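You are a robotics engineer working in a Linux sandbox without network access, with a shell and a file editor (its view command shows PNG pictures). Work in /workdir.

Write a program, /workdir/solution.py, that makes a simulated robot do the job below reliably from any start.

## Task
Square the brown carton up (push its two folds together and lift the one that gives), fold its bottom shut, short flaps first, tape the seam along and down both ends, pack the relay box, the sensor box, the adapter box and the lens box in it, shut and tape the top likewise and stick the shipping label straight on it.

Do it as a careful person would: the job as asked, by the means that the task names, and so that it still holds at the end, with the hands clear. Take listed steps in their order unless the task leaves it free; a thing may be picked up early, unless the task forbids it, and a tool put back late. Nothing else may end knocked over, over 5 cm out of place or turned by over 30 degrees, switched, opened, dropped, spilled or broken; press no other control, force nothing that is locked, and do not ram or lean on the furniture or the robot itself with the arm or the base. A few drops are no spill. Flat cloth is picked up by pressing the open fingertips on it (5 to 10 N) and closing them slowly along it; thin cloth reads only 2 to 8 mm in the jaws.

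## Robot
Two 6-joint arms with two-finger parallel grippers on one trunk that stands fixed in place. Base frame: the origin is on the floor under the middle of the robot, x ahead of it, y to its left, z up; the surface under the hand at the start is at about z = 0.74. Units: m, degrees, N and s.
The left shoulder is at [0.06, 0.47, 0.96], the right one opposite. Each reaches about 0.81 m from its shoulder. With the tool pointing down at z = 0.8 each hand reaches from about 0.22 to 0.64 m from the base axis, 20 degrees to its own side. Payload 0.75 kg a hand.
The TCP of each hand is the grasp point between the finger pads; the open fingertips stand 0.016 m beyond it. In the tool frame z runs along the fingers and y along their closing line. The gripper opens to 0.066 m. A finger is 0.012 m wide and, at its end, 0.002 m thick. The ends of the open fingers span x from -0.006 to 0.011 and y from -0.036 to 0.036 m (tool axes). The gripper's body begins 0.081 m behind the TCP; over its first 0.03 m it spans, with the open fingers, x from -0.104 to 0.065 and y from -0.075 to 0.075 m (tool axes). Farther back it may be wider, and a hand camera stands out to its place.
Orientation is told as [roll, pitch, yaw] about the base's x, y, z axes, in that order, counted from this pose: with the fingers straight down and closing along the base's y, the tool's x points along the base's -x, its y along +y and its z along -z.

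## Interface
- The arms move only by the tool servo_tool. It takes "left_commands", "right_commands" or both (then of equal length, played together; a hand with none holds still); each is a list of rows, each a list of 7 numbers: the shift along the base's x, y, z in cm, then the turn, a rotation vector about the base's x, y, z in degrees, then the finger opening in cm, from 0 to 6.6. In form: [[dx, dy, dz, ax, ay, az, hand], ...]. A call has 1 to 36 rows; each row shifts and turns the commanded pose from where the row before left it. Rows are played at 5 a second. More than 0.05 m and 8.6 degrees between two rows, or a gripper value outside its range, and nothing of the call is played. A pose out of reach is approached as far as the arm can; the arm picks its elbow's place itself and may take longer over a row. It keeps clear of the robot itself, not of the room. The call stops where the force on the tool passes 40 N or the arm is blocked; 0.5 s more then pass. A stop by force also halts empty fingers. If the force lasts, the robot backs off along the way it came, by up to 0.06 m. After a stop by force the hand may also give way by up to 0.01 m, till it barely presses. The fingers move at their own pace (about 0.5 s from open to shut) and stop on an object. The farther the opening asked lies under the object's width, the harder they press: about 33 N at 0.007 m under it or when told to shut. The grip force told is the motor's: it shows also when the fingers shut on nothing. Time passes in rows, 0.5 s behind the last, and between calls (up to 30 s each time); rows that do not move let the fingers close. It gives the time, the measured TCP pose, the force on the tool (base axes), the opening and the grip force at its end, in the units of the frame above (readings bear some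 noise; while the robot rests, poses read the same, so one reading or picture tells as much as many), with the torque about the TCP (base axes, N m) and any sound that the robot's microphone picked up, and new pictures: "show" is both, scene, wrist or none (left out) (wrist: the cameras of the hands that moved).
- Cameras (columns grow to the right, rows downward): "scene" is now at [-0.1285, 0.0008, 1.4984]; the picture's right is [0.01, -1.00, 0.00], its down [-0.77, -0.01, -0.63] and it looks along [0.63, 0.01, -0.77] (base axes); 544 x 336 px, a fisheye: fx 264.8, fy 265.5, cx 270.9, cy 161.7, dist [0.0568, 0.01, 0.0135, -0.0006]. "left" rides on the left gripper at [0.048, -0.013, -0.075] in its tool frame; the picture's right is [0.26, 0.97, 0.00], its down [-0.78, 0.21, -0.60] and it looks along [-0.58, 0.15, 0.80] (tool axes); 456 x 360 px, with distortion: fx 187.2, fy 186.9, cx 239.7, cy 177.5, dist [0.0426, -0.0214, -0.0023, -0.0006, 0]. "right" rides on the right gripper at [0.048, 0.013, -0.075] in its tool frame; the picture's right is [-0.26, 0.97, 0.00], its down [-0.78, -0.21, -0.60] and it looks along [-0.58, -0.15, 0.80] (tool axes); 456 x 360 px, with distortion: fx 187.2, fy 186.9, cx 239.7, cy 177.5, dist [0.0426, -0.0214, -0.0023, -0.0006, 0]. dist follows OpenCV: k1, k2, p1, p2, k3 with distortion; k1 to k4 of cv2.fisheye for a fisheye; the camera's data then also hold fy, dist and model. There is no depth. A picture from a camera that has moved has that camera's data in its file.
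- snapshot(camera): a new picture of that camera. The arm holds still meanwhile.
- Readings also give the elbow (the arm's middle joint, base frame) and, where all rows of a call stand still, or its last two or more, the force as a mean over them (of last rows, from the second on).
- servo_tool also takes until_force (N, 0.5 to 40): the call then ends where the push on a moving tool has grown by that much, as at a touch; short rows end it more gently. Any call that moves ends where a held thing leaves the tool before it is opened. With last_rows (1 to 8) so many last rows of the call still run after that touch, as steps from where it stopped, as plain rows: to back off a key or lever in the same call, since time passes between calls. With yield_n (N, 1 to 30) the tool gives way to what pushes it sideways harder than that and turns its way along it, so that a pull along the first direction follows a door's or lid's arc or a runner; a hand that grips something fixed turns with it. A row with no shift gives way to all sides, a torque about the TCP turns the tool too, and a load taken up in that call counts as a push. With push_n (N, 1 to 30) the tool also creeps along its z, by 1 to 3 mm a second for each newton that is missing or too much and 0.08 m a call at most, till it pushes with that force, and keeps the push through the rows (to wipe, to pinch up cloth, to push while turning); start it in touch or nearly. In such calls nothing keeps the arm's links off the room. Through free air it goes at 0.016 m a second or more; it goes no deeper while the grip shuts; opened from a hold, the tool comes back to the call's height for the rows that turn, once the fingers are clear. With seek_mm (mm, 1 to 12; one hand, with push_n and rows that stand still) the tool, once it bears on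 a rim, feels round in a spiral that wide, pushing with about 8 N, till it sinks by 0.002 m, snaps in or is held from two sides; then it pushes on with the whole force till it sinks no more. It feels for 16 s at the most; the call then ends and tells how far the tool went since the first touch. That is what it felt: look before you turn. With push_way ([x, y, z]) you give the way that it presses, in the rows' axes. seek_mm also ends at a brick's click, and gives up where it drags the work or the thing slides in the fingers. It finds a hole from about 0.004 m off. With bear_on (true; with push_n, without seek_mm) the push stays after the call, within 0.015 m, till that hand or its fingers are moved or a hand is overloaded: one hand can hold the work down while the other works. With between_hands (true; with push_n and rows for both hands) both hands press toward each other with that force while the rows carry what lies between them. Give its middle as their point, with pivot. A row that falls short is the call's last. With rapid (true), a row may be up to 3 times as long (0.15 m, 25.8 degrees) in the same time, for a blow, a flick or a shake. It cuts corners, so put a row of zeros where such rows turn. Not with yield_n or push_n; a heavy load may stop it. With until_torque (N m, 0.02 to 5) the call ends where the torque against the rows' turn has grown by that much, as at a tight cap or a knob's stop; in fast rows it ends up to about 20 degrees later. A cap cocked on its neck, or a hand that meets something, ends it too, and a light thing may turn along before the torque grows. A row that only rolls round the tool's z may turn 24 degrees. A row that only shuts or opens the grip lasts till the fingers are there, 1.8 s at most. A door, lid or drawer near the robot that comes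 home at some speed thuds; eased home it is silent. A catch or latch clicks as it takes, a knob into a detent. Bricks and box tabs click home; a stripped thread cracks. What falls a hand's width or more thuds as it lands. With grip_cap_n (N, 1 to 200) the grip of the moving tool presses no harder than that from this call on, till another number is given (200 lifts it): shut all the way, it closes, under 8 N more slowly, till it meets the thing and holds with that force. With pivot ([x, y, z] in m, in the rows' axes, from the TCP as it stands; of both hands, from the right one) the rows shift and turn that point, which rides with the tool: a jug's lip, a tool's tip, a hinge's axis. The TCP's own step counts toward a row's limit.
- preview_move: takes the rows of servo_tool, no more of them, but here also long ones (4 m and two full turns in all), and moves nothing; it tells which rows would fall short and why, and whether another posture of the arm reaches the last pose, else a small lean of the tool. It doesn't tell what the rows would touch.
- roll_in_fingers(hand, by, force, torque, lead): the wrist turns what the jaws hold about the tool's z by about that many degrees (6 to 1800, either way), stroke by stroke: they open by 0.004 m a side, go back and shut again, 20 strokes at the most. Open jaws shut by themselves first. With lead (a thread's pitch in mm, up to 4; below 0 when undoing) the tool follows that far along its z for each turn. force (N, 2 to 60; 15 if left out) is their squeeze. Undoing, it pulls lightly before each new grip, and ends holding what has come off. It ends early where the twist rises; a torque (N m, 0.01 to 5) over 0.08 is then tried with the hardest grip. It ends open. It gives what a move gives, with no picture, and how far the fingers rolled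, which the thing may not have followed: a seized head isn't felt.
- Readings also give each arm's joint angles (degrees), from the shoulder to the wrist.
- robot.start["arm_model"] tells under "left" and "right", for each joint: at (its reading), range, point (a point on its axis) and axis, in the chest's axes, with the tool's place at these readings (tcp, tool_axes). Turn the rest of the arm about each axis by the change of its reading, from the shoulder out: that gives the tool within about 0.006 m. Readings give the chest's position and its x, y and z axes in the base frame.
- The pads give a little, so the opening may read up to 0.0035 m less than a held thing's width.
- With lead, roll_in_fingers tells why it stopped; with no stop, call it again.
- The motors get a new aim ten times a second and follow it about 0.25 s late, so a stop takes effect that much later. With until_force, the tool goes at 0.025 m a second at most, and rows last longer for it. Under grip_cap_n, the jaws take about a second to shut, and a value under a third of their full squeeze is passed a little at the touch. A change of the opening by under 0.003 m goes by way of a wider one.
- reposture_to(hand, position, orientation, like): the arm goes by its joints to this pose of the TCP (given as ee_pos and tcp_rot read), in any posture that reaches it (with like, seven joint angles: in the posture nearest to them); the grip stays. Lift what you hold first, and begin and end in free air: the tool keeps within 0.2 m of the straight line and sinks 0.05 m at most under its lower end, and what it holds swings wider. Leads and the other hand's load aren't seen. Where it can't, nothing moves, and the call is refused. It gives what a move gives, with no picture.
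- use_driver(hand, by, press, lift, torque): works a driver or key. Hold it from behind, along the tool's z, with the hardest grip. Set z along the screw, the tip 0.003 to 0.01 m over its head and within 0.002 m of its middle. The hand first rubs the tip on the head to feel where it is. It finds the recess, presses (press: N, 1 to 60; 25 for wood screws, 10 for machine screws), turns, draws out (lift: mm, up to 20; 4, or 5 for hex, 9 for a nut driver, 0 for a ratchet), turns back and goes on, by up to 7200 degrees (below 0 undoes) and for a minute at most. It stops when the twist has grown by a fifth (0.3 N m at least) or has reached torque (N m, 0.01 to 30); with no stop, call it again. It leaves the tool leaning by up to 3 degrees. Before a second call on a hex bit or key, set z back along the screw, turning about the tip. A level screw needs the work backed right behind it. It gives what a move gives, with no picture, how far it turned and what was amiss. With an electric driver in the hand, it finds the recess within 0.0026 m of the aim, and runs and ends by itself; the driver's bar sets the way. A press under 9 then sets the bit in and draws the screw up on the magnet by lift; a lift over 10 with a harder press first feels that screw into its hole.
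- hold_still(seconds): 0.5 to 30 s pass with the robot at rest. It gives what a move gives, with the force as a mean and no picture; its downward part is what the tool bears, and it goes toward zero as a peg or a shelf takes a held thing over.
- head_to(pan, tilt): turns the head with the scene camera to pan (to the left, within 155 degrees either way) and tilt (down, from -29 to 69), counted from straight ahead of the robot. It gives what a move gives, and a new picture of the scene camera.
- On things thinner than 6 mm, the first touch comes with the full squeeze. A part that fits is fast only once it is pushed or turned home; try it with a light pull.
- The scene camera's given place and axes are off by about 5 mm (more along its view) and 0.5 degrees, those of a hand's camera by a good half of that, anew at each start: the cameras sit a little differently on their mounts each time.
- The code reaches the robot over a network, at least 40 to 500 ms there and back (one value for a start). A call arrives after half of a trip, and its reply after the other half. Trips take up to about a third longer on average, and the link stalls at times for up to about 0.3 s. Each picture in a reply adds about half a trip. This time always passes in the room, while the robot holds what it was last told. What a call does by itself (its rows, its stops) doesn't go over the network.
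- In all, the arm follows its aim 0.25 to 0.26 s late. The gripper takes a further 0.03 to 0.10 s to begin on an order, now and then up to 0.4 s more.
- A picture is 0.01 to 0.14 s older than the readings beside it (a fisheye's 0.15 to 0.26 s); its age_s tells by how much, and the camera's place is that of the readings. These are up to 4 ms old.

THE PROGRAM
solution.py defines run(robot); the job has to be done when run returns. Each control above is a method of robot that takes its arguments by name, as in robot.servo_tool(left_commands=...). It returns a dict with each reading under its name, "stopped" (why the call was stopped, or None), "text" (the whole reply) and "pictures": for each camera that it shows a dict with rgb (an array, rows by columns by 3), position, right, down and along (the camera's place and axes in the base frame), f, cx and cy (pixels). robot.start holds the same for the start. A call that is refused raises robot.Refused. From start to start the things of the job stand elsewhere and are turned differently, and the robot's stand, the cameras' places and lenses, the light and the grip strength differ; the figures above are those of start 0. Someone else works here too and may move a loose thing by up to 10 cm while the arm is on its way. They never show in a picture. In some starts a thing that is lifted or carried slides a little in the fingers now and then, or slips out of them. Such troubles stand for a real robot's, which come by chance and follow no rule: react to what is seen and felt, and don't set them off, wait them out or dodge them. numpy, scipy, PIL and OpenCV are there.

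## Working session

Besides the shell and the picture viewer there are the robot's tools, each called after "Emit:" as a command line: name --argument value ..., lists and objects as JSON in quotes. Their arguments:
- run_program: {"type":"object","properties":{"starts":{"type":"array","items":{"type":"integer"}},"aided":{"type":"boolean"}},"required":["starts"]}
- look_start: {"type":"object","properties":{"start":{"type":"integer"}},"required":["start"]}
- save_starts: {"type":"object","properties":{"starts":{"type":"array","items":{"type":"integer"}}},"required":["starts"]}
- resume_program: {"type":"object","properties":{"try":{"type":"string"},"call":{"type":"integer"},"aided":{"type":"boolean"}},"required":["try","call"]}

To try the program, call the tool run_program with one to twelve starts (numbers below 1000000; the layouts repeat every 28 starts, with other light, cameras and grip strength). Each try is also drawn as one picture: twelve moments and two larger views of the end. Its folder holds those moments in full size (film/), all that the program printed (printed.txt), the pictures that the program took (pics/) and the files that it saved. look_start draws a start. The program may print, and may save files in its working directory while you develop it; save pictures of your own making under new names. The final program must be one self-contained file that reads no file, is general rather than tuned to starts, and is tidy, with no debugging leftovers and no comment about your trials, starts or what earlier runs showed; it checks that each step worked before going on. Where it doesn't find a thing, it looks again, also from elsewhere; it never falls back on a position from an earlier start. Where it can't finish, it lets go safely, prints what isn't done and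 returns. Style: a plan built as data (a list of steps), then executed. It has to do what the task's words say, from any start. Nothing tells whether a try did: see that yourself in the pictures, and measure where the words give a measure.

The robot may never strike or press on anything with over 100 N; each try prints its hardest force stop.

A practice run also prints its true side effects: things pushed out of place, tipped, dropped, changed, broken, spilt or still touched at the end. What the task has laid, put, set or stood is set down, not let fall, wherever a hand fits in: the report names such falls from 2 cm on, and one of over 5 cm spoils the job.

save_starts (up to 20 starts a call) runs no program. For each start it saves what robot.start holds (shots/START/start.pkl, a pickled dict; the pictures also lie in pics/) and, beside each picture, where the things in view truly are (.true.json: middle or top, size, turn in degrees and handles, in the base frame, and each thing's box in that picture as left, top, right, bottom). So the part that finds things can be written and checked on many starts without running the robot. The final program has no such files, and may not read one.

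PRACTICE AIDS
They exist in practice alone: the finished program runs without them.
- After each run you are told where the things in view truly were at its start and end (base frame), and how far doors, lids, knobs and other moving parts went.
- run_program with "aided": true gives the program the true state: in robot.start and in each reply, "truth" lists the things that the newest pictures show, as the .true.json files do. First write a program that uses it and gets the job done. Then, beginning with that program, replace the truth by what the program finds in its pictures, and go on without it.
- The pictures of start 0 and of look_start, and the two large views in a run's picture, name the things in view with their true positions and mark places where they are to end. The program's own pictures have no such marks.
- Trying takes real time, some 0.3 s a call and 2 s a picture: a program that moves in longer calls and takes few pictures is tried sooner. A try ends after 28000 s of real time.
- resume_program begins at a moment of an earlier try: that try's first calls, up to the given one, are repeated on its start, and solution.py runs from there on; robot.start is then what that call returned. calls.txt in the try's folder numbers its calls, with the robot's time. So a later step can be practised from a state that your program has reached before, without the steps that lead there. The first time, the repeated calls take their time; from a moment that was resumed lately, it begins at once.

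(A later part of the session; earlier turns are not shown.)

```bash
cd /workdir && cat src/f_carton.py
```

```text
# ---------------------------------------------------------------- squaring and turning the carton

def fingertips(T, hand, y, z, lean):
    """The pose in which a hand, leaning outward, has the inner edge of its fingertips at a point beside T."""
    out = Y * SIDE[hand]
    return T @ pose([0, y, z], axes(-Z * cos(lean) - out * sin(lean), x=out)) @ pose([0.0085, 0, 0])


def hover_over_flat(job, T, y):
    for hand in HANDS:
        job.travel(hand, fingertips(T, hand, y * SIDE[hand], 0.08, 20), grip=0.028)


def squaring_cost(job, places):
    """How ill each place suits the flat carton: it should be near, with room for itself and the fingers at its folds."""
    points = [(x, y * HALF_FLAT, 0.005) for x in np.linspace(-0.125, 0.125, 13) for y in (-1, 1)]
    points += [(x, y, 0.005) for y in np.linspace(-HALF_FLAT, HALF_FLAT, 13) for x in (-0.126, 0.126)]
    for hand, lean in (("left", 14), ("right", 32)):
        T = fingertips(np.eye(4), hand, SIDE[hand] * (HALF_FLAT + 0.006), 0.017 * sin(lean), lean)
        points += list(at(T, finger_corners(0.028)))
    spots = np.array([at(T, points) for T in places])
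    gaps = np.min([thing.distance(spots) for thing in job.things if thing is not job.carton], 0).min(1)
    x, y, yaw = np.array([(*T[:2, 3], yaw_of(T)) for T in places]).T
    return 10 * np.maximum(0, 0.008 - gaps) + 0.7 * abs(x - 0.385) + 0.5 * abs(y + 0.05) + 0.002 * abs(yaw)


def slide_flat(job):
    """Slides the flat carton under the fingertips of both hands to where there is room at its folds."""
    def touch(T, up, force=0, **more):
        return leg(left=fingertips(T, "left", 0.1, 0.014 + up, 20), right=fingertips(T, "right", -0.1, 0.016 + up, 20),
                   left_push=-force * Z, right_push=-force * Z, **more)

    places = [level(*place) for place in itertools.product(np.arange(0.345, 0.42, 0.01), np.arange(-0.16, 0, 0.004),
                                                           range(-12, 13, 4))]
    costs = squaring_cost(job, places)
    goal = aim = places[np.argmin(costs)]
    for _ in range(3):
        if squaring_cost(job, [job.carton.T])[0] < costs.min() + 0.025:
            return
        start = job.approach(job.carton, lambda T: hover_over_flat(job, T, 0.1))
        job.go(touch(start, 0.012), touch(start, 0, 3, rows=3),
               *[touch(between(start, aim, s), 0, 3, step=0.01) for s in (0.25, 0.5, 0.75, 1)],
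               touch(aim, 0, rows=2), touch(aim, 0.06))
        short = goal[:3, 3] - job.find(job.carton)[:3, 3]
        aim = shifted(goal, np.clip(short, -0.004, 0.004))
    expect(near(job.carton.T, goal, 0.02, 8), "the flat carton does not slide")


def at_folds(T, angle, leans, force=0, gap=0.0, up=0.0, slid=0.0, radius=WIDTH, step=0.008, rows=1):
    """A leg that takes the fingertips to the two folds of the carton, opened by an angle and slid to the right.

    While the carton is flat they rest on the table, so the lean of a hand sets the height at which it meets its fold.
    As the left wall rises, the left hand climbs it, to keep its body off the wall's top.
    """
    left, right = (0.017 * sin(lean) - 0.001 + up for lean in leans)
    climb = np.interp(angle, [35, 60, 85], [0, 0.004, 0.03])
    if angle > 2:
        right = CARD + radius * sin(angle) + up
    if leans[1] < 25:
        right = max(right, 0.0095)
    down = 2 * Z * (force > 0)
    return leg(step, rows,
               left=fingertips(T, "left", HALF_FLAT + gap - slid - climb * cos(angle) / sin(angle), left + climb, leans[0]),
               right=fingertips(T, "right", HALF_FLAT - LENGTH - slid - radius * cos(angle) - gap, right, leans[1]),
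               left_push=-force * T[:3, 1] - down * (angle < 25),
               right_push=force * T[:3, 1] - down * (angle <= 2 and leans[1] >= 25))


def has_opened(job, T, angle, closer):
    """Whether the carton has opened where its right fold was lifted as for this angle and the hands came so much closer.

    It may instead have slipped down, or have tipped up as a whole; then its folds are as far apart as before.
    """
    view, counts = job.look("scene"), []
    for opening, lifted in ((2, 0), (2, 1), (angle / 2, 1), (angle, 1)):
        tilt = lifted * (angle - opening) * WIDTH / (LENGTH + WIDTH)
        frame = pose(HALF_FLAT * Y, rot(X, -tilt)) @ pose(-HALF_FLAT * Y)
        counts.append(locate(view, flat_carton(opening, frame), T, 0.012, 3).count)
    note("opening", counts, round(closer, 4), truth("c left wall", "now"))  #D
    return max(counts[2:]) > max(counts[0], counts[1] * (closer < 0.0065))


def inner_edge(arm, T):
    """Where the inner edge of a hand's fingertips is, from T."""
    return at(inv(T) @ arm.now, [-0.0085, 0, 0])


def span(job, T):
    return inner_edge(job.left, T)[1] - inner_edge(job.right, T)[1]


def open_flat(job, lean, force):
    """Pushes the two folds together and lifts the right one. Gives the carton's pose if it gave, else lowers it again."""
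    slide_flat(job)
    T, leans = job.approach(job.carton, lambda T: hover_over_flat(job, T, HALF_FLAT)), (12, lean)
    try:
        job.go(at_folds(T, 2, leans, gap=0.006, up=0.03, step=0.03), at_folds(T, 2, leans, gap=0.006, step=0.01),
               at_folds(T, 2, leans, gap=0.003, rows=2), at_folds(T, 2, leans, force, rows=4))
        grips(job, T)  #D
        flat = span(job, T)
        job.go(at_folds(T, 6, leans, force, step=0.004), at_folds(T, 11, leans, force, radius=0.149, step=0.004),
               at_folds(T, 22, (12, min(lean, 24)), force - 2, radius=0.149))
        grips(job, T)  #D
        if has_opened(job, T, 22, flat - span(job, T)):
            return T
        job.go(at_folds(T, 3, leans, force / 2))
    except Trouble as trouble:
        print(f"The folds could not be pushed together: {trouble}.")
    job.go(at_folds(T, 2, leans, gap=0.005, up=0.002, rows=2), at_folds(T, 2, leans, gap=0.005, up=0.07, step=0.03))
    job.find(job.carton)
    return None


# The swing of the walls: their angle, the hands' leans, their force, the share of the slide, the right hand's radius.
SWING = [(31, (14, 20), 8, 0, 0.148), (40, (18, 20), 6, 0.1, 0.149), (50, (24, 18), 4, 0.4, 0.15),
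         (60, (30, 15), 3, 0.7, 0.151), (70, (37, 12), 3, 1, 0.151), (80, (44, 10), 2, 1, 0.149),
         (86, (46, 10), 2, 1, 0.144), (93, (48, 10), 1, 1, 0.141)]


def take_up_again(job):
    """Puts the fingertips back to the folds of a carton that has fallen back half open. Gives its pose."""
    carton, opening = job.carton, job.carton.opening

    def hover(T):
        for hand in HANDS:
            job.travel(hand, at_folds(T, opening, (14, 20), gap=0.012, up=0.06)[hand], grip=0.028)

    T = job.approach(carton, hover)
    job.insist(at_folds(T, opening, (14, 20), gap=0.008, step=0.015), at_folds(T, opening, (14, 20), 7, rows=4))
    return T


def find_opening(job):
    """Looks how far the walls have stayed up."""
    job.park(*HANDS)
    carton, view = job.carton, job.look("scene")
    fits = {opening: locate(view, flat_carton(opening), carton.T, 0.1, 15) for opening in (2, 12, 20, 28, 36, 46, 58)}
    carton.opening = max(fits, key=lambda opening: fits[opening].count * fits[opening].quality)
    carton.T, carton.shape = fits[carton.opening].T, flat_carton(carton.opening)
    note("opening found", carton.opening, show(carton.T), flaps_now())  #D


def swing_upright(job, T, slide):
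    """Raises the walls between both hands, till the right fingertips bear down in the notch of the upper fold."""
    def swing(entries, higher=0.0):
        for angle, leans, force, share, radius in entries:
            job.insist(at_folds(T, angle, leans, force, slid=share * slide, radius=radius + higher * (angle < 83)))
            grips(job, T)  #D

    low = [entry for entry in SWING[:3] if entry[0] > job.carton.opening]
    job.carton.opening = 90
    swing(low)
    for higher in (0, 0.0015, 0.003):
        swing(SWING[3:], higher)
        if inner_edge(job.right, T)[2] > WIDTH:
            return
        note("NOT SEATED")  #D
        swing(SWING[-2:2:-1])
    swing(SWING[2::-1])
    raise Trouble("the fingers slip off the upper fold")


def square_up(job):
    """Opens the flat carton and swings its walls past upright, so that they stay square."""
    carton = job.carton
    if carton.opening > 2:
        find_opening(job)
    if carton.opening > 2:
        T = take_up_again(job)
    else:
        ways = ((31, 13.5), (30, 12.5), (33, 13), (28, 14), (15, 14), (34, 12), (18, 12), (31, 15))
        T = next((T for T in (open_flat(job, *way) for way in ways) if T is not None), None)
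        expect(T is not None, "the fold does not give")
        job.middle = T[1, 3]
    slide = np.clip(0.08 + T[1, 3] - job.middle, 0, 0.11)

    def fold(angle, radius):
        return fingertips(T, "right", HALF_FLAT - LENGTH - slide - radius * cos(angle), CARD + radius * sin(angle), 10)

    swing_upright(job, T, slide)
    left = job.left.goal
    job.go(leg(left=shifted(left, T[:3, :3] @ [0, 0.06, 0.05])), leg(left=shifted(left, T[:3, :3] @ [0, 0.13, 0.17])))
    job.look("scene"); note("  93:", flaps_now())  #D
    for angles in ((100, 110), (120, 130, 134)):
        job.insist(*[leg(0.008, right=fold(angle, 0.142)) for angle in angles])
    job.wait(10)
    job.go(*[leg(0.015, right=fold(angle, 0.146)) for angle in (130, 120, 110, 100, 90)], leg(right=fold(90, 0.2)))
    shape = carton_shape(ON_SIDE, STRAIGHT, STRAIGHT)
    fit = locate(job.look("scene"), shape, T @ pose([0, HALF_FLAT - LENGTH / 2 - slide, 0]), 0.03, 8, on_table(lean=5))
    seen(carton, fit); note("  lean", round(fit.lean, 1))  #D
    expect(fit.quality > 0.6 and abs(fit.lean) < 14, "the carton does not stay square")
    carton.T = fit.T
    carton.become(ON_SIDE, STRAIGHT, STRAIGHT)


def turn_over(job, angle, goal, hold, closing, tilts, lifts):
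    """Squeezes the carton between both hands at its short walls, turns it away from the robot and sets it down.

    The hands hold at a point of its tube's axis, their fingers closing along the given line.
    They tilt against the turn, so that the wrists can follow.
    """
    carton = job.carton
    corners = np.vstack([body.corners for body in carton_shape(np.eye(4), carton.lower, carton.upper)])

    def hands(start, s, lift, gap):
        T = between(start, goal, s) @ pose(R=rot(Y, angle * s) @ carton.stance[:3, :3])
        T[2, 3] += TABLE + lift - at(T, corners)[:, 2].min()
        tilt, aims = np.interp(s, [0, 1], tilts), {}
        for hand, side in SIDE.items():
            R = axes(rot(closing, tilt * side) @ (-side * Y), y=closing * side)
            edge = 0.006 * R[:, 0] * np.sign(R[1, 0] * side) * min(1, abs(tilt) / 5)
            aims[hand] = T @ pose(hold + side * (HALF_LENGTH + max(gap, -0.001)) * Y + edge, R)
            aims[hand + "_push"] = -side * T[:3, 1] * (8 if gap < 0 else 0)
        return aims

    def hover(T):
        for hand, grip in (("left", 0.045), ("right", 0)):
            job.travel(hand, shifted(hands(T, 0, 0, 0.03)[hand], 0.08 * Z), grip=grip)

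    T = job.approach(carton, hover)
    job.go(leg(**hands(T, 0, 0, 0.025)), leg(0.01, **hands(T, 0, 0, 0.003)), leg(rows=4, **hands(T, 0, 0, -1)))
    shares = np.linspace(0, 1, angle // 10 + 1)
    job.go(*[leg(0.015 if s == 0 else 0.03, **hands(T, s, np.interp(s, [0, 0.5, 1], lifts), -1)) for s in shares])
    job.go(leg(0.015, **hands(T, 1, 0.008, -1)), leg(0.005, **hands(T, 1, -0.001, -1)),
           leg(rows=3, **hands(T, 1, -0.001, 0.004)), leg(**hands(T, 1, 0.01, 0.035)), leg(**hands(T, 1, 0.12, 0.05)))
    carton.T = goal


def stand_bottom_up(job):
    turn_over(job, 90, level(0.36, -0.05, 10), -0.015 * Z, Z, (30, 0), (0.015, 0.015, 0.015))
    job.carton.become(ON_FLAPS, STRAIGHT, STRAIGHT)
    job.find(job.carton)


def turn_upright(job):
    turn_over(job, 180, level(0.355, -0.02, 14), -0.028 * Z, X, (42, -42), (0.03, 0.08, 0.03))
    job.carton.become(UPRIGHT, SHUT, STRAIGHT)
    job.find(job.carton)


# ---------------------------------------------------------------- the flaps

def on_flap(hinge, angle, radius, off):
    """A point off the outside of a flap that has turned inward by an angle about a hinge, given from the middle."""
    out = unit(hinge * np.array([1, 1, 0]))
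    return hinge + radius * (Z * cos(angle) - out * sin(angle)) + off * (out * cos(angle) + Z * sin(angle))


def reached(job, within, *hands):
    return all(near(job.arms[hand].now, job.arms[hand].goal, within, 8) for hand in hands)


def spread_long_flaps(job, start=0):
    """Bends both long flaps outward, from this angle at the most, so that they leave room for a hand."""
    def hands(angle, off, up=0.0):
        return {hand: job.carton.hinges @ pose(on_flap(-side * WIDTH / 2 * X, angle, 0.052, off) + [0, side * start / 1500, up],
                                               axes([0, -0.55 * side, -0.83], x=-side * Y))
                for hand, side in SIDE.items()}

    def hover(_):
        for hand in HANDS:
            job.travel(hand, hands(start, -0.022, 0.09)[hand], grip=0)

    job.approach(job.carton, hover)
    job.go(leg(**hands(start, -0.022)), leg(0.008, **hands(start, -0.0055)),
           *[leg(**hands(angle, -0.0055)) for angle in np.arange(start - 9.4, -76, -9.4)])
    expect(reached(job, 0.025, *HANDS), "the long flaps do not bend outward")
    job.go(leg(**hands(-50, -0.0055)), leg(**hands(-25, -0.015)), leg(**hands(-20, -0.03)), leg(**hands(-20, -0.03, 0.08)))
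    job.carton.flaps(-30, job.carton.upper[1])
    job.park(*HANDS)
    job.find(job.carton)


def fold_short_flaps(job, beyond):
    """Bends both short flaps in, well past level, and holds them so that they stay nearly shut."""
    def hands(angle, off=0.0055, up=0.0):
        lean = np.interp(angle, [0, 90, beyond], [25, 15, 3])
        return {hand: job.carton.hinges @ pose(on_flap(side * LENGTH / 2 * Y - CARD * Z, angle, 0.036, off) + up * Z,
                                               rot(X, -side * lean) @ DOWN) for hand, side in SIDE.items()}

    def hover(_):
        for hand in HANDS:
            job.travel(hand, hands(0, 0.035, 0.06)[hand], grip=0)

    job.approach(job.carton, hover)
    job.go(leg(**hands(0, 0.03)), leg(0.01, **hands(0, 0.008)), *[leg(**hands(a)) for a in range(10, 91, 10)],
           *[leg(**hands(angle, 0.004)) for angle in np.linspace(90, beyond, 7)[1:]])
    expect(reached(job, 0.02, *HANDS), "the short flaps do not bend in")
    job.wait(6)
    job.go(*[leg(**hands(angle)) for angle in (beyond - 20, 105, 90)], leg(**hands(90, 0.11)))
    job.carton.flaps(job.carton.upper[0], 76)


def over_seam(carton, y, up):
    """The pose in which the left hand has one finger over each long flap."""
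    turn = min(0, 8 - wrap(yaw_of(carton.T), 180))
    return carton.top @ pose([0, y, up], rot(Z, turn) @ rot(X, -42) @ rot(Z, -90) @ DOWN)


def steady(job, y):
    """The left hand holds the long flaps, and the carton, down."""
    carton = job.carton
    job.go(leg(left=over_seam(carton, y, 0.05), left_grip=OPEN), leg(left=over_seam(carton, y, 0.01)),
           leg(rows=3, left=over_seam(carton, y, 0.004), left_push=-8 * Z))
    job.left.carry(carton)


def fold_long_flaps(job):
    """Shuts the long flaps over the short ones; the left hand ends holding them down.

    The right hand keeps the short flaps down while the left pinches the far flap and rolls it in.
    Then the right pushes the near flap shut, which takes the far one along.
    """
    carton = job.carton
    if job.left.holds is carton:
        job.find(carton)
        return
    if carton.upper[0] > 0:
        spread_long_flaps(job, 47)
    rest = carton.upper[0]

    def pinch(angle, y=0.087):
        return carton.hinges @ pose([WIDTH / 2, y, 0], rot(Y, -angle)) @ pose([CARD / 2, 0, 0.052], axes(-Y, x=Z))

    def holder(z, x=-0.008):
        return carton.hinges @ pose([x, 0, z], DOWN)

    def pusher(angle, off=None, up=0.0, tilt=None):
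        tilt = np.interp(angle, [-30, 0, 50, 90], [6, 27, 35, 28]) if tilt is None else tilt
        point = on_flap(-WIDTH / 2 * X, angle, 0.06 - 0.013 * angle / 90, off or 0.008 - 0.003 * angle / 90)
        return carton.hinges @ pose(point + [0, 0.035, up], rot(Y, -tilt)) @ pose(0.031 * X, rot(X, 35) @ rot(Z, 90) @ DOWN)

    def hover(_):
        job.travel("left", shifted(pinch(rest, 0.17), 0.01 * Z), grip=0.05)
        job.travel("right", within_reach(job.right, holder(0.11)), grip=OPEN)

    job.approach(carton, hover)
    job.go(leg(left=pinch(rest, 0.15), right=holder(0.085)), leg(left=pinch(rest), right=holder(0.03)),
           leg(0.01, right=holder(-0.018)), leg(rows=4, left_grip=0))
    expect(0.001 < job.left.gap < 0.008, "the far flap is not between the fingers")
    carton.flaps(25, carton.upper[1])
    job.insist(*[leg(rows=2 if a == rest else 1, left=pinch(a), left_push=-4 * Z) for a in np.linspace(rest, 54, 11)])
    job.insist(leg(rows=3, right=holder(-0.012, -0.01), right_grip=0.035), leg(0.02, right=holder(0.05, -0.018)),
               leg(right=within_reach(job.right, holder(0.095, -0.022))))
    job.go(leg(right=pusher(rest, 0.025, 0.05), right_grip=0.06, left=pinch(66), left_push=-4 * Z),
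           leg(right=pusher(rest, 0.025)))
    job.insist(leg(0.01, right=pusher(rest)), *[leg(right=pusher(angle)) for angle in np.linspace(rest, 90, 12)[1:]])
    job.go(leg(rows=2, left_grip=0.012, left_push=0 * Z), leg(0.015, left=pinch(66, 0.14)),
           leg(right=pusher(90, tilt=0), right_push=-6 * Z))
    expect(reached(job, 0.018, "right"), "the long flaps do not shut")
    job.go(leg(left=shifted(job.left.goal, 0.04 * Z), left_grip=OPEN))
    steady(job, 0.085)
    carton.flaps(*SHUT)
    note("  steady", np.round(apart(job.left.now, job.left.goal), 4))  #D
    job.go(leg(right=shifted(job.right.goal, 0.08 * Z - 0.06 * Y)))
    job.park("right")
    job.find(carton)
```

```bash
cd /workdir && cat src/g_tape.py src/h_pack.py
```

```text
# ---------------------------------------------------------------- the tape gun

GUN_WEIGHT = 2.8
GUN_BALLS = np.array([[-0.005, 0.005, 0, 0.028], [-0.045, 0.02, 0, 0.035], [-0.1055, 0.06, 0, 0.056], [-0.27, 0.033, 0, 0.025]])


def on_handle(pitch, x=-0.181, z=-0.016):
    """The pose of the right hand on the gun's handle."""
    return pose([x, 0.032, z], rot(Y, -pitch) @ rot(Z, 180) @ DOWN)


def on_its_nose(place, angle, pitch=None, **grip):
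    """The same where the gun has been raised by an angle about its nose, pivoting between the fingertips."""
    raised = turned(place, at(place, [0.012, 0, -0.029]), place[:3, 1], angle)
    return raised @ on_handle(5 + angle if pitch is None else pitch, **grip)


def hold_gun(job, grip, weight=GUN_WEIGHT):
    """Notes the pose of the hand on the gun."""
    job.gun_grip, gun = grip, inv(grip)
    balls = np.c_[at(gun, GUN_BALLS[:, :3]), GUN_BALLS[:, 3]]
    job.right.carry(job.gun, balls, weight, at(gun, [-0.11, 0.04, 0]), gun[:3, 3])


def has_gun(job):
    return job.right.holds is job.gun and 0.017 < job.right.gap < 0.028


def grip_pitch(job):
    return np.degrees(np.arctan2(job.gun_grip[0, 2], job.gun_grip[0, 0]))


def check_gun(job):
    """Looks how the gun sits in the fingers."""
    expect(has_gun(job), "the tape gun is not in the fingers")
    view, spread = job.look("right"), [0.01, 0.0015, 0.006, 1.5, 4, 1.5, 0, 0]
    usual = pose([-0.181, 0.033, -0.012], on_handle(51)[:3, :3])
    fits = [Fit([view], job.gun.shape, job.right.now @ inv(grip), spread, 30, None, grip[:3, 3])
            for grip in (usual, job.gun_grip)]
    best = max(fits, key=lambda fit: fit.count)
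    held(job, best)  #D
    expect(best.quality > 0.4, "the tape gun does not sit in the fingers as it should")
    hold_gun(job, inv(best.T) @ job.right.now)


def take_gun(job):
    """Grips the handle lightly and raises the gun on its nose, till the handle's end bears on the gripper."""
    job.right.carry()
    job.find(job.gun)
    place = job.approach(job.gun, lambda T: job.travel("right", shifted(on_its_nose(T, 0), 0.055 * Z), grip=0.045))
    job.go(leg(right=shifted(on_its_nose(place, 0), 0.05 * Z)), leg(0.02, right=on_its_nose(place, 0)),
           leg(rows=4, right_grip=0.019))
    note("  light gap", job.right.gap, job.readings["right_gripper_force"])  #D
    expect(0.02 < job.right.gap < 0.028, "the tape gun's handle was missed")
    job.gun_place = place if job.gun_place is None else job.gun_place
    hold_gun(job, on_handle(52), GUN_WEIGHT / 2)
    job.go(*[leg(0.02, right=on_its_nose(place, 45 * s, 5 + 50 * s)) for s in np.linspace(0, 1, 8)[1:]],
           leg(rows=3, right_grip=0))
    hold_gun(job, on_handle(52))
    job.lift(0.1, "right")
    check_gun(job)


def lay_gun_down(job):
    """Sets the gun's nose down where it came from and lowers the handle."""
    def raised(angle, up=0.0):
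        return shifted(on_its_nose(job.gun_place, angle, x=job.gun_grip[0, 3] - 0.004, z=job.gun_grip[2, 3]), up * Z)

    job.travel("right", raised(47, 0.1))
    check_gun(job)
    steepest = np.clip(grip_pitch(job) - 4, 10, 48)
    job.go(leg(right=raised(steepest, 0.02)), leg(0.006, right=raised(steepest)))
    job.right.weight /= 2
    job.gun.T = job.gun_place
    job.go(*[leg(right=raised(angle)) for angle in np.linspace(steepest, 0, 8)[1:]])
    job.right.carry()
    job.go(leg(rows=3, right_grip=0.045), leg(right=raised(0, 0.1)))


def put_gun_back(job):
    def in_place():
        job.right.carry()
        job.park("right")
        middle = pose([-0.14, 0.05, 0])
        return near(job.find(job.gun) @ middle, job.gun_place @ middle, 0.03, 18)

    if not has_gun(job):
        if in_place():
            return
        take_gun(job)
    lay_gun_down(job)
    expect(in_place(), "the tape gun does not lie in its place")


def ready_gun(job):
    """Has the gun sit well in the right hand, by a new grip if need be."""
    def sits_well():
        return grip_pitch(job) > 43 and -0.2 < job.gun_grip[0, 3] and job.gun_grip[2, 3] < -0.002

    for _ in range(3):
        if not has_gun(job):
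            take_gun(job)
        if sits_well():
            return
        note("REGRIP")  #D
        lay_gun_down(job)
    raise Trouble("the tape gun does not sit in the fingers as it should")


def gun_over(y, z, lean):
    """The gun with its roller at a point over the seam, its handle leaning back to the right."""
    return pose([0, y, z], rot(X, lean) @ np.column_stack([-Z, -Y, -X]))


def lay_strip(job):
    """Lays tape up the carton's right end and along the seam, and cuts it beyond the left end."""
    carton, wall = job.carton, -HALF_LENGTH - 0.012
    ready_gun(job)

    def roller(y, z, lean, inward=0.0, down=0.0, brace=None, **more):
        top = carton.top
        if brace is not None:
            more.update(left_push=-brace * Z - 0.3 * inward * top[:3, 1])
        return leg(right=top @ gun_over(y, z, lean) @ job.gun_grip, right_push=inward * top[:3, 1] - down * Z, **more)

    def hover(_):
        if job.left.holds is None:
            job.travel("left", over_seam(carton, 0.078, 0.06), grip=OPEN)
        job.travel("right", carton.top @ gun_over(-0.19, 0.02, 40) @ job.gun_grip)

    job.approach(carton, hover)
    if job.left.holds is None:
        steady(job, 0.078)
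    job.go(roller(-0.17, -0.02, 52), roller(-0.145, -0.036, 60))
    check_gun(job)
    job.go(roller(-0.135, -0.038, 60, brace=14), roller(wall, -0.038, 60, step=0.007))
    probe(job, "wall")  #D
    stuck = job.heard("rip")
    for z, force in ((-0.038, 7), (-0.038, 9), (-0.034, 10), (-0.029, 11), (-0.024, 12)):
        job.go(roller(wall, z, 60, force, brace=14, rows=3))
        probe(job, "press")  #D
        stuck = stuck or job.heard("rip")
        if stuck:
            break
    expect(stuck, "the tape does not take on the carton's end")
    job.go(roller(wall, z, 60, force + 1, rows=2), roller(wall, -0.002, 63, force + 1, step=0.005),
           roller(wall, 0.021, 57, force - 2, step=0.005), roller(-0.115, 0.029, 50, rows=2),
           roller(-0.108, 0.028, 3, brace=10, rows=3))
    unbroken = not job.heard("snap")
    check_gun(job)
    job.go(roller(-0.102, 0.014, 0, rows=3), roller(-0.102, 0.013, 0, down=5.5, rows=3),
           roller(-0.03, 0.013, 0, down=5.5, step=0.012), roller(0, 0.013, 2, down=5.5, step=0.012))
    probe(job, "middle")  #D
    expect(job.heard("rip"), "no tape runs off along the seam")
    unbroken = unbroken and not job.heard("snap")
    job.left.carry()
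    job.go(leg(left=shifted(job.left.goal, 0.03 * Z + 0.02 * Y)))
    job.travel("left", pose([0.29, 0.26, carton.top[2, 3] + 0.05], axes([0.1, -0.55, -0.83], y=X)))
    for force in (5, 7, 9):
        job.go(roller(0.085, 0.013, 14, down=force, step=0.015), roller(0.106, 0.013, 16, down=force, step=0.007),
               roller(0.107, 0.013, 16, down=force, rows=2), roller(0.118, 0.013, 20, step=0.006),
               roller(0.145, 0.013, 20, step=0.01))
        job.go(roller(0.15, -0.016, 18, step=0.006))
        if not job.heard("snap"):
            job.go(roller(0.149, -0.03, 14, step=0.004))
        if job.heard("snap"):
            break
        note("NOT CUT")  #D
        job.go(roller(0.15, 0.025, 16), roller(0.08, 0.022, 14))
    expect(job.heard("snap"), "the tape is not cut")
    job.go(roller(0.165, 0, 18), roller(0.16, 0.05, 25), roller(-0.16, 0.06, 20))
    expect(unbroken, "the tape has skipped a piece")


def check_tape(job):
    """Looks at the seam and at the right end, where the tape is of a stronger brown than the card beside it."""
    def taped(view, points):
        on, beside = ([np.mean([sample(view.saturation, view.project(at(top, points + x * X))) for x in xs], 0)
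                       for xs in ((-0.01, 0, 0.01), (-0.05, -0.042, 0.042, 0.05))])
        note("  tape", (100 * (on - np.median(beside))).round().astype(int).tolist(), round(float(np.median(beside)), 2))  #D
        return np.all(on > np.median(beside) + 0.06)

    job.find(job.carton)
    top = job.carton.top
    expect(taped(job.look("scene"), np.linspace(-0.095 * Y, 0.095 * Y, 15)), "the tape leaves a part of the seam bare")
    end = -HALF_LENGTH * Y
    job.travel("right", eye_pose("right", at(top, end + [-0.02, -0.15, 0.09]), at(top, end + [0.03, 0, -0.04]), 0), grip=OPEN)
    expect(taped(job.look("right"), end - np.linspace(0.01 * Z, 0.042 * Z, 5)), "the tape does not run down the end")


def tape_seam(job):
    lay_strip(job)
    expect(attempt(job, put_gun_back), "the tape gun cannot be put back")
    check_tape(job)


def spin(job, quarter, place):
    """Turns the carton a quarter round to the left, with the fingertips at two opposite corners.

    The first quarter takes the seam from across the robot to along it, the second one takes it on to across.
    """
    carton = job.carton
    half = (HALF_WIDTH, HALF_LENGTH) if quarter == 1 else (HALF_LENGTH, HALF_WIDTH)
    goal = level(*place, carton.top[2, 3])

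    def start():
        yaw = wrap(yaw_of(carton.T) - 90 * (quarter - 1) - 60, 180) + 60
        return level(*carton.T[:2, 3], yaw, carton.top[2, 3])

    def hands(share, gap, z=-0.03):
        T = between(start(), goal, share)
        s = np.clip((yaw_of(T) - 12) / 90, 0, 1)
        leans = {"left": rot(X, 25 * s - 35) @ rot(Y, 8 + 17 * s), "right": rot(X, 30 * s - 32) @ rot(Y, 12 + 18 * s)}
        return {hand: T @ pose(R=rot(Z, 90 - 90 * side)) @ pose([half[0] + gap, half[1] - 0.028, z], leans[hand])
                @ pose([0.0085, 0, 0], axes(-Z, x=X)) for hand, side in SIDE.items()}

    def hover(_):
        for hand in HANDS:
            job.travel(hand, hands(0, 0.02, 0.05)[hand], grip=0)

    job.find(carton)
    job.approach(carton, hover)
    steps = int(max(20, yaw_of(goal) - yaw_of(start())) / 5)
    job.go(leg(**hands(0, 0.02)), leg(0.008, **hands(0, 0.003)))
    job.insist(*[leg(**hands(share, 0)) for share in np.linspace(0, 1, steps + 1)[1:]])
    job.go(leg(0.01, **hands(1, 0.02)), leg(**hands(1, 0.02, 0.05)))
    carton.T = level(*place[:2], place[2] - 3 - 90 * (quarter - 1))
    job.park(*HANDS)
    job.find(carton)
    expect(near(start(), goal, 0.03, 12), "the carton did not turn")


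# ---------------------------------------------------------------- packing

# Each box's row in the carton (near or far) and its place along the row.
SLOTS = {"relay": (-1, -0.04), "sensor": (1, -0.044), "adapter": (1, 0.052), "lens": (-1, 0.054)}


def on_box(name):
    """The pose of the left hand on a box."""
    return pose([0.006 * (SLOTS[name][1] > 0), 0, BOXES[name][2] - 0.014], rot(Y, 9) @ DOWN)


def in_slot(job, name):
    """The pose of that hand when the box rests in its slot, leaning toward the middle so that the fingers have room."""
    (row, y), width = SLOTS[name], BOXES[name][1]
    box = turned(level(row * (0.01 + width / 2), y, -90 * np.sign(y), 0), np.array([row * 0.01, 0, 0]), Y, -row * 13)
    return job.carton.T @ pose([0, 0, 2 * CARD]) @ box @ on_box(name)


def grasp_for(job, name, place=None):
    """The pose in which to take a box up where it stands, or at a place; none if it is out of reach or hemmed in."""
    arm, box, found = job.left, job.boxes[name], []
    roll = arm.posture(in_slot(job, name))[0][5]
    for turn in (0, 180):
        T = (box.T if place is None else place) @ pose(R=rot(Z, turn)) @ on_box(name)
        q, miss = arm.posture(T)
        balls = arm.balls(q, OPEN)
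        gap = min((thing.distance(balls[:, :3]) - balls[:, 3]).min() for thing in job.things if thing is not box)
        if miss < 0.001 and abs(q[5]) < 168 and arm.stretch(T) < 0.595 and gap > (0.002 if place is None else 0.012):
            found.append((abs(q[5] - roll), turn, T))
    return min(found)[2] if found else None


def free_place(job, name):
    """A place from which a box can be taken up, near the robot and with a free way to it."""
    box = job.boxes[name]
    others, yaw = [thing for thing in job.things if thing is not box], yaw_of(box.T) - wrap(yaw_of(box.T), 180)

    def cost(place):
        way = np.linspace(box.T[:3, 3], place[:3, 3], 12) + 0.02 * Z
        gaps = np.min([thing.distance(way) for thing in others], 0)
        tight = np.maximum(0, np.minimum(0.055, gaps[0]) - gaps).max() + max(0, 0.075 - gaps[-1])
        return 20 * tight + place[0, 3] + abs(place[1, 3] - 0.195)

    places = [level(x, y, yaw) for x in np.arange(0.34, 0.55, 0.02) for y in np.arange(0.13, 0.22, 0.02)]
    place = next((T for T in sorted(places, key=cost) if grasp_for(job, name, T) is not None), None)
    expect(place is not None, f"there is no free place for the {name} box")
    return place


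def draw_near(job, name):
    """Draws a box that cannot be taken up where it stands, under the fingertips, to a place that is free and near."""
    arm, box, goal = job.left, job.boxes[name], free_place(job, name)

    def touch(T, way, up):
        roll, lean = way
        top = at(T, [0, 0, BOXES[name][2] + up])
        return within_reach(arm, pose(top, rot(X, -lean) @ T[:3, :3] @ rot(Z, roll) @ DOWN))

    def room(way):
        found = [arm.posture(touch(T, way, 0.02)) for T in (box.T, goal)]
        if any(miss > 0.002 for _, miss in found) or abs(found[0][0][5] - found[1][0][5]) > 150:
            return -1
        return min(job.clearance("left", q, box) for q, _ in found) - 0.0003 * way[1]

    def best_way():
        return max(itertools.product((0, 90, 180, 270), (0, 20, 40)), key=room)

    def hover(T):
        way = best_way()
        job.travel("left", touch(T, way, 0.08), grip=0.028)
        job.go(leg(left=touch(T, way, 0.035)))

    arm.grip = 0.028
    start = job.approach(box, hover, "scene", "left")
    way, goal = best_way(), free_place(job, name)
    note("  draw", show(start), show(goal), way, round(room(way), 3))  #D
    job.go(leg(left=touch(start, way, 0.015)), leg(rows=3, left=touch(start, way, 0.002), left_push=-3.5 * Z),
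           *[leg(0.015, left=touch(between(start, goal, s), way, 0.002), left_push=-3.5 * Z)
             for s in np.linspace(0, 1, 9)[1:]],
           leg(rows=2, left=touch(goal, way, 0.004)), leg(left=touch(goal, way, 0.08)))
    box.T = goal
    job.find(box, "scene", "left")


def bring_in_reach(job, name):
    job.find(job.boxes[name])
    for _ in range(3):
        if grasp_for(job, name) is not None:
            return
        draw_near(job, name)
    expect(grasp_for(job, name) is not None, f"the {name} box cannot be brought within reach")


def clear_the_way(job, name):
    """Draws a box near at once, so that it is not in the way of another."""
    job.find(job.boxes[name])
    draw_near(job, name)


def has_box(job, name):
    return job.left.holds is job.boxes[name] and abs(job.left.gap - BOXES[name][1]) < 0.006


def take_box(job, name):
    arm, box, (length, width, _, _) = job.left, job.boxes[name], BOXES[name]

    def hover(_):
        if grasp_for(job, name) is None:
            bring_in_reach(job, name)
        job.travel("left", within_reach(arm, shifted(grasp_for(job, name), 0.09 * Z)), grip=OPEN)
        job.go(leg(left=within_reach(arm, shifted(grasp_for(job, name), 0.05 * Z), 0.603)))

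    arm.carry()
    bring_in_reach(job, name)
    job.approach(box, hover, "scene", "left")
    T = grasp_for(job, name)
    expect(T is not None and near(arm.goal, T, 0.15, 60), f"the {name} box is out of reach")
    job.go(leg(left=within_reach(arm, shifted(T, 0.045 * Z), 0.603)), leg(0.015, left=T),
           leg(rows=4, left_grip=width - 0.012))
    expect(abs(arm.gap - width) < 0.006, f"the {name} box was missed")
    job.taken_at[name] = T
    arm.carry(box, [[x * length / 4, 0, 0, width / 2 + 0.005] for x in (-1, 1)])
    job.go(leg(left=within_reach(arm, shifted(T, 0.05 * Z), 0.603)), leg(left=within_reach(arm, shifted(T, 0.2 * Z))))
    expect(has_box(job, name), f"the {name} box has slipped out")


def put_box_back(job, name):
    arm, T = job.left, job.taken_at[name]
    job.travel("left", within_reach(arm, shifted(T, 0.1 * Z)))
    job.go(leg(left=within_reach(arm, shifted(T, 0.03 * Z), 0.603)), leg(0.01, left=T), leg(rows=3, left_grip=OPEN))
    arm.carry()


def over_slot(job, name, up=0.2):
    """The pose of the left hand this far above a box's slot; the higher it is, the nearer to the carton's middle."""
    inward = np.interp(up, [0, 0.035, 0.1, 0.2], [0, 0.002, 0.008, 0.012]) * -SLOTS[name][0]
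    limit = np.interp(up, [0.035, 0.1, 0.2], [0.65, 0.6, 0.59])
    return within_reach(job.left, shifted(in_slot(job, name), up * Z + inward * job.carton.T[:3, 0]), limit)


def is_packed(job, name):
    job.travel("left", over_slot(job, name))
    floor = job.carton.T @ pose([0, 0, 2 * CARD])
    fit = locate(job.look("left"), job.boxes[name].shape, floor, 0.08, 90, behind=None)
    note("  packed", show(inv(floor) @ fit.T), round(fit.quality, 2), truth(name + " box", "centre"))  #D
    return fit.quality > 0.6


def set_box_down(job, name):
    def down(up, step=0.03):
        return leg(step, left=over_slot(job, name, up))

    job.find(job.carton)
    job.approach(job.carton, lambda _: job.travel("left", over_slot(job, name)))
    in_hand(job, name)  #D
    expect(has_box(job, name), f"the {name} box has slipped out")
    job.go(down(0.1), down(0.035), down(0.001, 0.008))
    expect(reached(job, 0.012, "left"), f"the {name} box does not go down in its slot")
    job.left.carry()
    job.go(leg(rows=3, left_grip=BOXES[name][1] + 0.006), down(0.035, 0.015), down(0.1), down(0.2))


def pack(job, name):
    """Takes a box up with the left hand and sets it down in its slot."""
    if has_box(job, name):
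        set_box_down(job, name)
    elif name not in job.taken_at or not is_packed(job, name):
        take_box(job, name)
        set_box_down(job, name)
    expect(is_packed(job, name), f"the {name} box is not in the carton")
    job.things.remove(job.boxes[name])
```

```bash
cd /workdir && cat src/i_label.py src/k_plan.py; cat dev/make.sh; cat dev/s.sh; cat dev/ed.py; cat dev/harness.py
```

```text
# ---------------------------------------------------------------- the label

LABEL_PLACE = level(-0.03, -0.02, 90, 0.002)


def push_left(job, y):
    """Pushes the carton to the left, so that the right hand can come at its top nearly level."""
    def pusher(along, z):
        return job.carton.top @ pose([0, along - HALF_LENGTH, z], rot(X, 50) @ rot(Z, 90) @ DOWN)

    job.park("left")
    job.approach(job.carton, lambda _: job.travel("right", pusher(-0.04, 0.02), grip=OPEN))
    by = max(0, y - job.carton.T[1, 3])
    job.go(leg(right=pusher(-0.02, -0.05)), leg(0.015, right=pusher(by, -0.05)), leg(right=pusher(by - 0.04, -0.03)),
           leg(right=pusher(by - 0.06, 0.08)))
    job.carton.T = job.carton.T @ pose(by * Y)
    expect(job.find(job.carton)[1, 3] > y - 0.03, "the carton does not slide")


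def on_label(T, depth, pitch, up=0.0):
    """The pose of the right hand that pinches the label's end this deep."""
    return T @ pose([depth - LABEL / 2, 0, up], rot(Y, pitch) @ rot(Z, 20) @ axes(X, x=-Y))


def take_label(job):
    job.right.carry()
    job.find(job.label)
    T = job.approach(job.label, lambda T: job.travel("right", on_label(T, -0.06, 25, 0.07), -1, 0.03))
    job.go(leg(right=on_label(T, -0.02, 15)), leg(0.01, right=on_label(T, 0.012, 15, -0.002)), leg(rows=4, right_grip=0),
           leg(0.005, right=on_label(T, 0.01, 10, 0.02)), leg(0.015, right=on_label(T, 0, 10, 0.1)))
    job.right.carry(job.label)
    left_behind = Fit([job.look("scene")], label_shape(), T, on_table(0.003, 2), 3, None)
    note("  left behind", round(left_behind.quality, 2), left_behind.count, job.right.gap)  #D


def stick_label(job):
    """Lays the label along the seam, its free end first, and presses it on piece by piece."""
    carton, twist = job.carton, 0.0

    def place():
        return carton.top @ LABEL_PLACE

    def held(up, pitch):
        T = on_label(place(), LABEL - np.sqrt(0.102 ** 2 - 0.9 * min(up, 0.07) ** 2), pitch, up)
        return turned(T, T[:3, 3], Z, -twist)

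    def presser(x, up):
        return place() @ pose([x, 0, up], axes([-0.5, 0, -0.86], x=Z))

    def tap(x):
        return [leg(left=presser(x, 0.014)), leg(0.008, left=presser(x, 0.002)), leg(rows=3, left=presser(x, 0), left_push=-8 * Z)]

    def hover(_):
        job.travel("right", held(0.1, 12), -1)
        job.travel("left", presser(0.09, 0.07), grip=0.04)

    if job.right.holds is None:
        take_label(job)
    job.find(carton)
    job.approach(carton, hover)
    job.go(leg(right=held(0.072, 12)))
    guess = pose(job.right.now[:3, 3], place()[:3, :3] @ rot(Y, 30)) @ pose([LABEL / 2 - 0.012, 0, 0])
    fit = Fit([job.look("scene")], label_shape(), guess, [0.008, 0.008, 0.004, 3, 6, 8, 0, 0], 6, "card")
    fit = Fit([job.look("scene"), job.look("left")], label_shape(), fit.T, [0.008, 0.008, 0.004, 3, 6, 6, 0, 0], 12, "card")
    if fit.quality < 0.4:
        job.right.carry()
        raise Trouble("the label is not in the fingers")
    twist = wrap(yaw_of(fit.T @ pose(R=rot(Z, -90))) - yaw_of(carton.T))
    note("label", show(fit.T), round(fit.quality, 2), "twist", round(twist, 1), truth("shipping label", "centre"), truth("shipping label", "yaw"))  #D
    job.go(leg(right=held(0.072, 12), rows=2), leg(0.008, right=held(0.045, 12)), leg(0.005, right=held(0.025, 17)),
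           leg(0.005, right=held(0.006, 22)))
    job.go(*tap(0.04), leg(left=presser(0.04, 0.014)), *tap(-0.005))
    job.go(leg(rows=3, right=shifted(job.right.goal, 0.003 * Z), right_grip=0.008))
    job.right.carry()
    job.go(leg(0.005, right=shifted(job.right.goal, -0.03 * place()[:3, 0])))
    job.go(leg(right=shifted(job.right.goal, 0.03 * Z - 0.05 * place()[:3, 0])), leg(left=presser(-0.005, 0.014)),
           *tap(-0.04), leg(left=presser(-0.04, 0.014)), leg(left=presser(0.05, 0.09)))


def check_label(job):
    job.park("left")
    job.find(job.carton)
    place = job.carton.top @ LABEL_PLACE
    fit = locate(job.look("scene"), label_shape(), place, 0.03, 15, behind="card")
    note("label on", show(inv(place) @ fit.T), round(fit.quality, 2))  #D
    expect(fit.quality > 0.6 and abs(yaw_of(inv(place) @ fit.T)) < 6, "the label does not lie straight on the carton")


# ---------------------------------------------------------------- the job

def finish(job):
    job.lift(0.08, *HANDS)


PLAN = [
    ("calibrate the arms and cameras", calibrate),
    ("find the things", find_all),
    ("square the carton up", square_up),
    ("stand it bottom up", stand_bottom_up),
    ("fold the short bottom flaps", fold_short_flaps, 150),
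    ("fold the long bottom flaps", fold_long_flaps),
    ("tape the bottom seam from one end", tape_seam),
    ("turn the carton a quarter round", spin, 1, (0.36, -0.01, 102)),
    ("turn it another quarter", spin, 2, (0.375, -0.045, 106)),
    ("tape the bottom seam from the other end", tape_seam),
    ("turn the carton upright", turn_upright),
    ("spread the long top flaps", spread_long_flaps),
    ("pack the relay box", pack, "relay"),
    ("pack the sensor box", pack, "sensor"),
    ("draw the lens box near", clear_the_way, "lens"),
    ("pack the adapter box", pack, "adapter"),
    ("pack the lens box", pack, "lens"),
    ("fold the short top flaps", fold_short_flaps, 135),
    ("fold the long top flaps", fold_long_flaps),
    ("tape the top seam from one end", tape_seam),
    ("turn the carton a quarter round", spin, 1, (0.36, -0.01, 104)),
    ("turn it another quarter", spin, 2, (0.375, -0.045, 110)),
    ("tape the top seam from the other end", tape_seam),
    ("make room for the label", push_left, 0.07),
    ("take the label", take_label),
    ("stick the label on", stick_label),
    ("look at the label", check_label),
    ("clear the hands", finish),
]


def back_off(job):
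    """Draws the hands back from what they touch; only the one that holds the flaps shut stays."""
    for hand, arm in job.arms.items():
        if arm.holds is not job.carton:
            if arm.holds is None and arm.gap > arm.grip + 0.002:
                job.insist(leg(rows=3, **{hand + "_grip": min(OPEN, arm.gap + 0.01)}))
            back = shifted(arm.now, 0.01 * Z - 0.025 * arm.now[:3, 2])
            job.insist(leg(0.015, **{hand: back}), leg(**{hand: shifted(back, 0.06 * Z)}))


def attempt(job, step, *arguments):
    """Carries a step out, three times at the most, and tells whether it worked."""
    for _ in range(3):
        try:
            step(job, *arguments)
            return True
        except (Trouble, job.robot.Refused) as trouble:
            note("TROUBLE", trouble)  #D
            print(f"Trouble: {trouble}.")
        with contextlib.suppress(Trouble, job.robot.Refused):
            back_off(job)
    return False


def let_go(job):
    """Sets down what the hands still hold and draws them clear."""
    if has_gun(job):
        lay_gun_down(job)
    for name in BOXES:
        if has_box(job, name):
            put_box_back(job, name)
    job.left.carry()
    back_off(job)


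def run(robot):
    job = Job(robot)
    for number, (words, step, *arguments) in enumerate(PLAN):
        begin(words)  #D
        if not attempt(job, step, *arguments):
            attempt(job, let_go)
            print("Failed:", words); return  #D
            print("Not done: " + "; ".join(entry[0] for entry in PLAN[number:]) + ".")
            return
    print("The carton is packed, taped and labelled.")
cd /workdir
if [ "$1" = final ]; then cat src/*.py | grep -v '#D$' > solution.py; else cat src/*.py dev/harness.py "$@" > solution.py; fi
python3 -m py_compile solution.py
# s.sh RUN: summary of all starts
for d in /workdir/runs/$1_*; do echo "--- $d"; awk '/ == /{h=$0;next} /TROUBLE|MOVED|SAID|look again|IK|resync|END|stopped|thud|out of reach|slip|NOT CUT|NOT SEATED|REGRIP/{if(h)print h;h="";print}' $d/log.txt | sed 's/ (the readings are.*//; s/the force on the tool passed its limit/F/' | cut -c1-150; done
def sub(f,a,b,n=1):
    f='/workdir/'+f;s=open(f).read();assert a in s,(f,a);open(f,'w').write(s.replace(a,b) if n==0 else s.replace(a,b,n))
def cut(f,a,b,new):
    """replaces from the start of a up to the start of b"""
    f='/workdir/'+f;s=open(f).read();i=s.index(a);j=s.index(b,i+1) if b else len(s);open(f,'w').write(s[:i]+new+s[j:])

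import json,pickle,time
np.set_printoptions(precision=4,suppress=True,linewidth=220)
_log=[];_said=set();REC=[]
def note(*a,once=0):
    n=REC[0].n if REC else 0
    if once:
        if (a[:2],n) in _said: return
        _said.add((a[:2],n))
    if not _log: _log.append(open('log.txt','w'))
    print(f'#{n}',*a,file=_log[0],flush=True)
def show(T): return '(%.1f %.1f %.1f y%.1f)'%(*(T[:3,3]*1000),yaw_of(T))
STD=('stops so far','taken','clock','left_','right_','chest','head pan','left joints','right joints','truth')
class Rec:
    def __init__(s,robot):
        s._r=robot;s.Refused=robot.Refused;s._f=open('rec.pkl','wb');s.start=robot.start;s.n=0;s.truth={};s.clock=0;REC.append(s)
        pickle.dump(dict(s.start),s._f)
    def __getattr__(s,name):
        def call(**kw):
            r=dict(getattr(s._r,name)(**kw));s.n+=1;s.clock=r.get('clock',s.clock)
            if name=='snapshot': s.truth={t['name'].replace('brown carton','c').strip():t for t in r.get('truth',[])}
            x=[l[:150] for l in r['text'].split('\n') if l and not l.startswith(STD) and l!='heard: rip']
            if x: note('  !',x)
            pickle.dump((name,kw,r),s._f);s._f.flush();return r
        return call
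def truth(n,k): return REC[0].truth.get(n,{}).get(k) if REC else None
def begin(words): note('==',words,'t=%.0f'%REC[0].clock,time.strftime('%X'))
def flaps_now(): return ' '.join(f"{''.join(w[0] for w in n.split()[1:3])}:{t['now']:.0f}" for n,t in sorted(REC[0].truth.items()) if 'now' in t and n.startswith('c '))
def seen(thing,fit):
    T=REC[0].truth;e=''
    if thing.name=='carton':
        t=T.get('c inside')
        if t and thing.stance is not None: e='err '+str(np.round((fit.T[:2,3]-t['top'][:2]-(thing.stance is ON_SIDE)*.045*fit.T[:2,0])*1000))+' %.0f'%wrap(yaw_of(fit.T)-t['yaw'],90)
        e+=' '+flaps_now()
    else:
        t=T.get({'tape gun':'red tape gun','label':'shipping label'}.get(thing.name,thing.name))
        if t: e='err '+str(np.round((at(fit.T,[-.1415,.0495,0] if thing.name=='tape gun' else [0,0,0])[:2]-t['centre'][:2])*1000))+' %.0f'%wrap(yaw_of(fit.T)-t['yaw'],90)
    note('  see',thing.name,show(fit.T),'q%.2f n%d'%(fit.quality,fit.count),e)
def held(job,fit):
    K=inv(fit.T)@job.right.now;t=REC[0].truth.get('red tape gun')
    note('  held',(K[:3,3]*1000).round(),'g%.0f tw%.1f'%(np.degrees(np.arctan2(K[0,2],K[0,0])),np.degrees(np.arcsin(K[0,1]))),'q%.2f'%fit.quality,'gap%.1f'%(job.right.gap*1000),t and ((at(fit.T,[-.1415,.0495,0])-t['centre'])*1000).round())
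def probe(job,tag):
    e=at(inv(job.carton.top)@job.right.now,job.right.contact);note('  ',tag,(e*1000).round(),job.sounds)
def grips(job,T): note('  grips',*[str((at(inv(T)@a.now,[-.0085,0,0])*1000).round(1))+'F%.0f'%np.linalg.norm(job.readings[h+'_wrist_force']) for h,a in job.arms.items()])
def tape_seen(job):
    v=job.look('scene');ys=np.arange(-.099,.1,.011)
    note('  tape',''.join(str(min(9,int(10*v.share('tape',at(job.carton.top,[(x,y,0) for x in(-.012,0,.012)]))))) for y in ys),'beside %.1f'%v.share('tape',at(job.carton.top,[(x,y,0) for x in(-.05,.05) for y in ys])))
def flaps_seen(job):
    v=job.look('left');note('  flaps',[[round(v.share('card',at(job.carton.hinges,[on_flap(s*WIDTH/2*X,a,r,0)+y*Y for r in(.055,.068) for y in(-.09,-.06,-.03)])),1) for a in(-30,0,25,45)] for s in(-1,1)])
def ends_seen(job):
    for h,s in SIDE.items():
        tg=at(job.carton.top,[0,s*HALF_LENGTH,-.04]);eye=at(job.carton.top,[-.02,s*(HALF_LENGTH+.15),.09])
        job.travel(h,eye_pose(h,eye,tg,0),grip=OPEN);v=job.look(h)
        note('  end',h,''.join(str(min(9,int(10*v.share('tape',at(job.carton.top,[(x,s*HALF_LENGTH,z) for x in(-.012,0,.012)]))))) for z in np.arange(-.006,-.1,-.006)))
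    job.park(*HANDS)
def in_hand(job,name):
    job.look('left');t=REC[0].truth.get(name+' box')
    if t: note('  in hand',(at(inv(job.left.now),t['centre'])*1000).round(),'gap%.1f'%(job.left.gap*1000))
def packed(job,name):
    job.look('left');note('  packed',*[(n[0],(at(inv(job.carton.T),t['centre'])*1000).round().tolist(),round(wrap(t['yaw']-yaw_of(job.carton.T),90))) for n,t in REC[0].truth.items() if n.endswith('box') and n[:-4]==name])
import builtins
def print(*a,**k):
    if 'file' in k: builtins.print(*a,**k)
    elif str(a[0]).startswith(('Failed','The carton is packed')): builtins.print(*a)
    else: note('  SAID',*a)
_run=run
def run(robot): _run(Rec(robot));note('END t=%.0f'%REC[0].clock,time.strftime('%X'))
```

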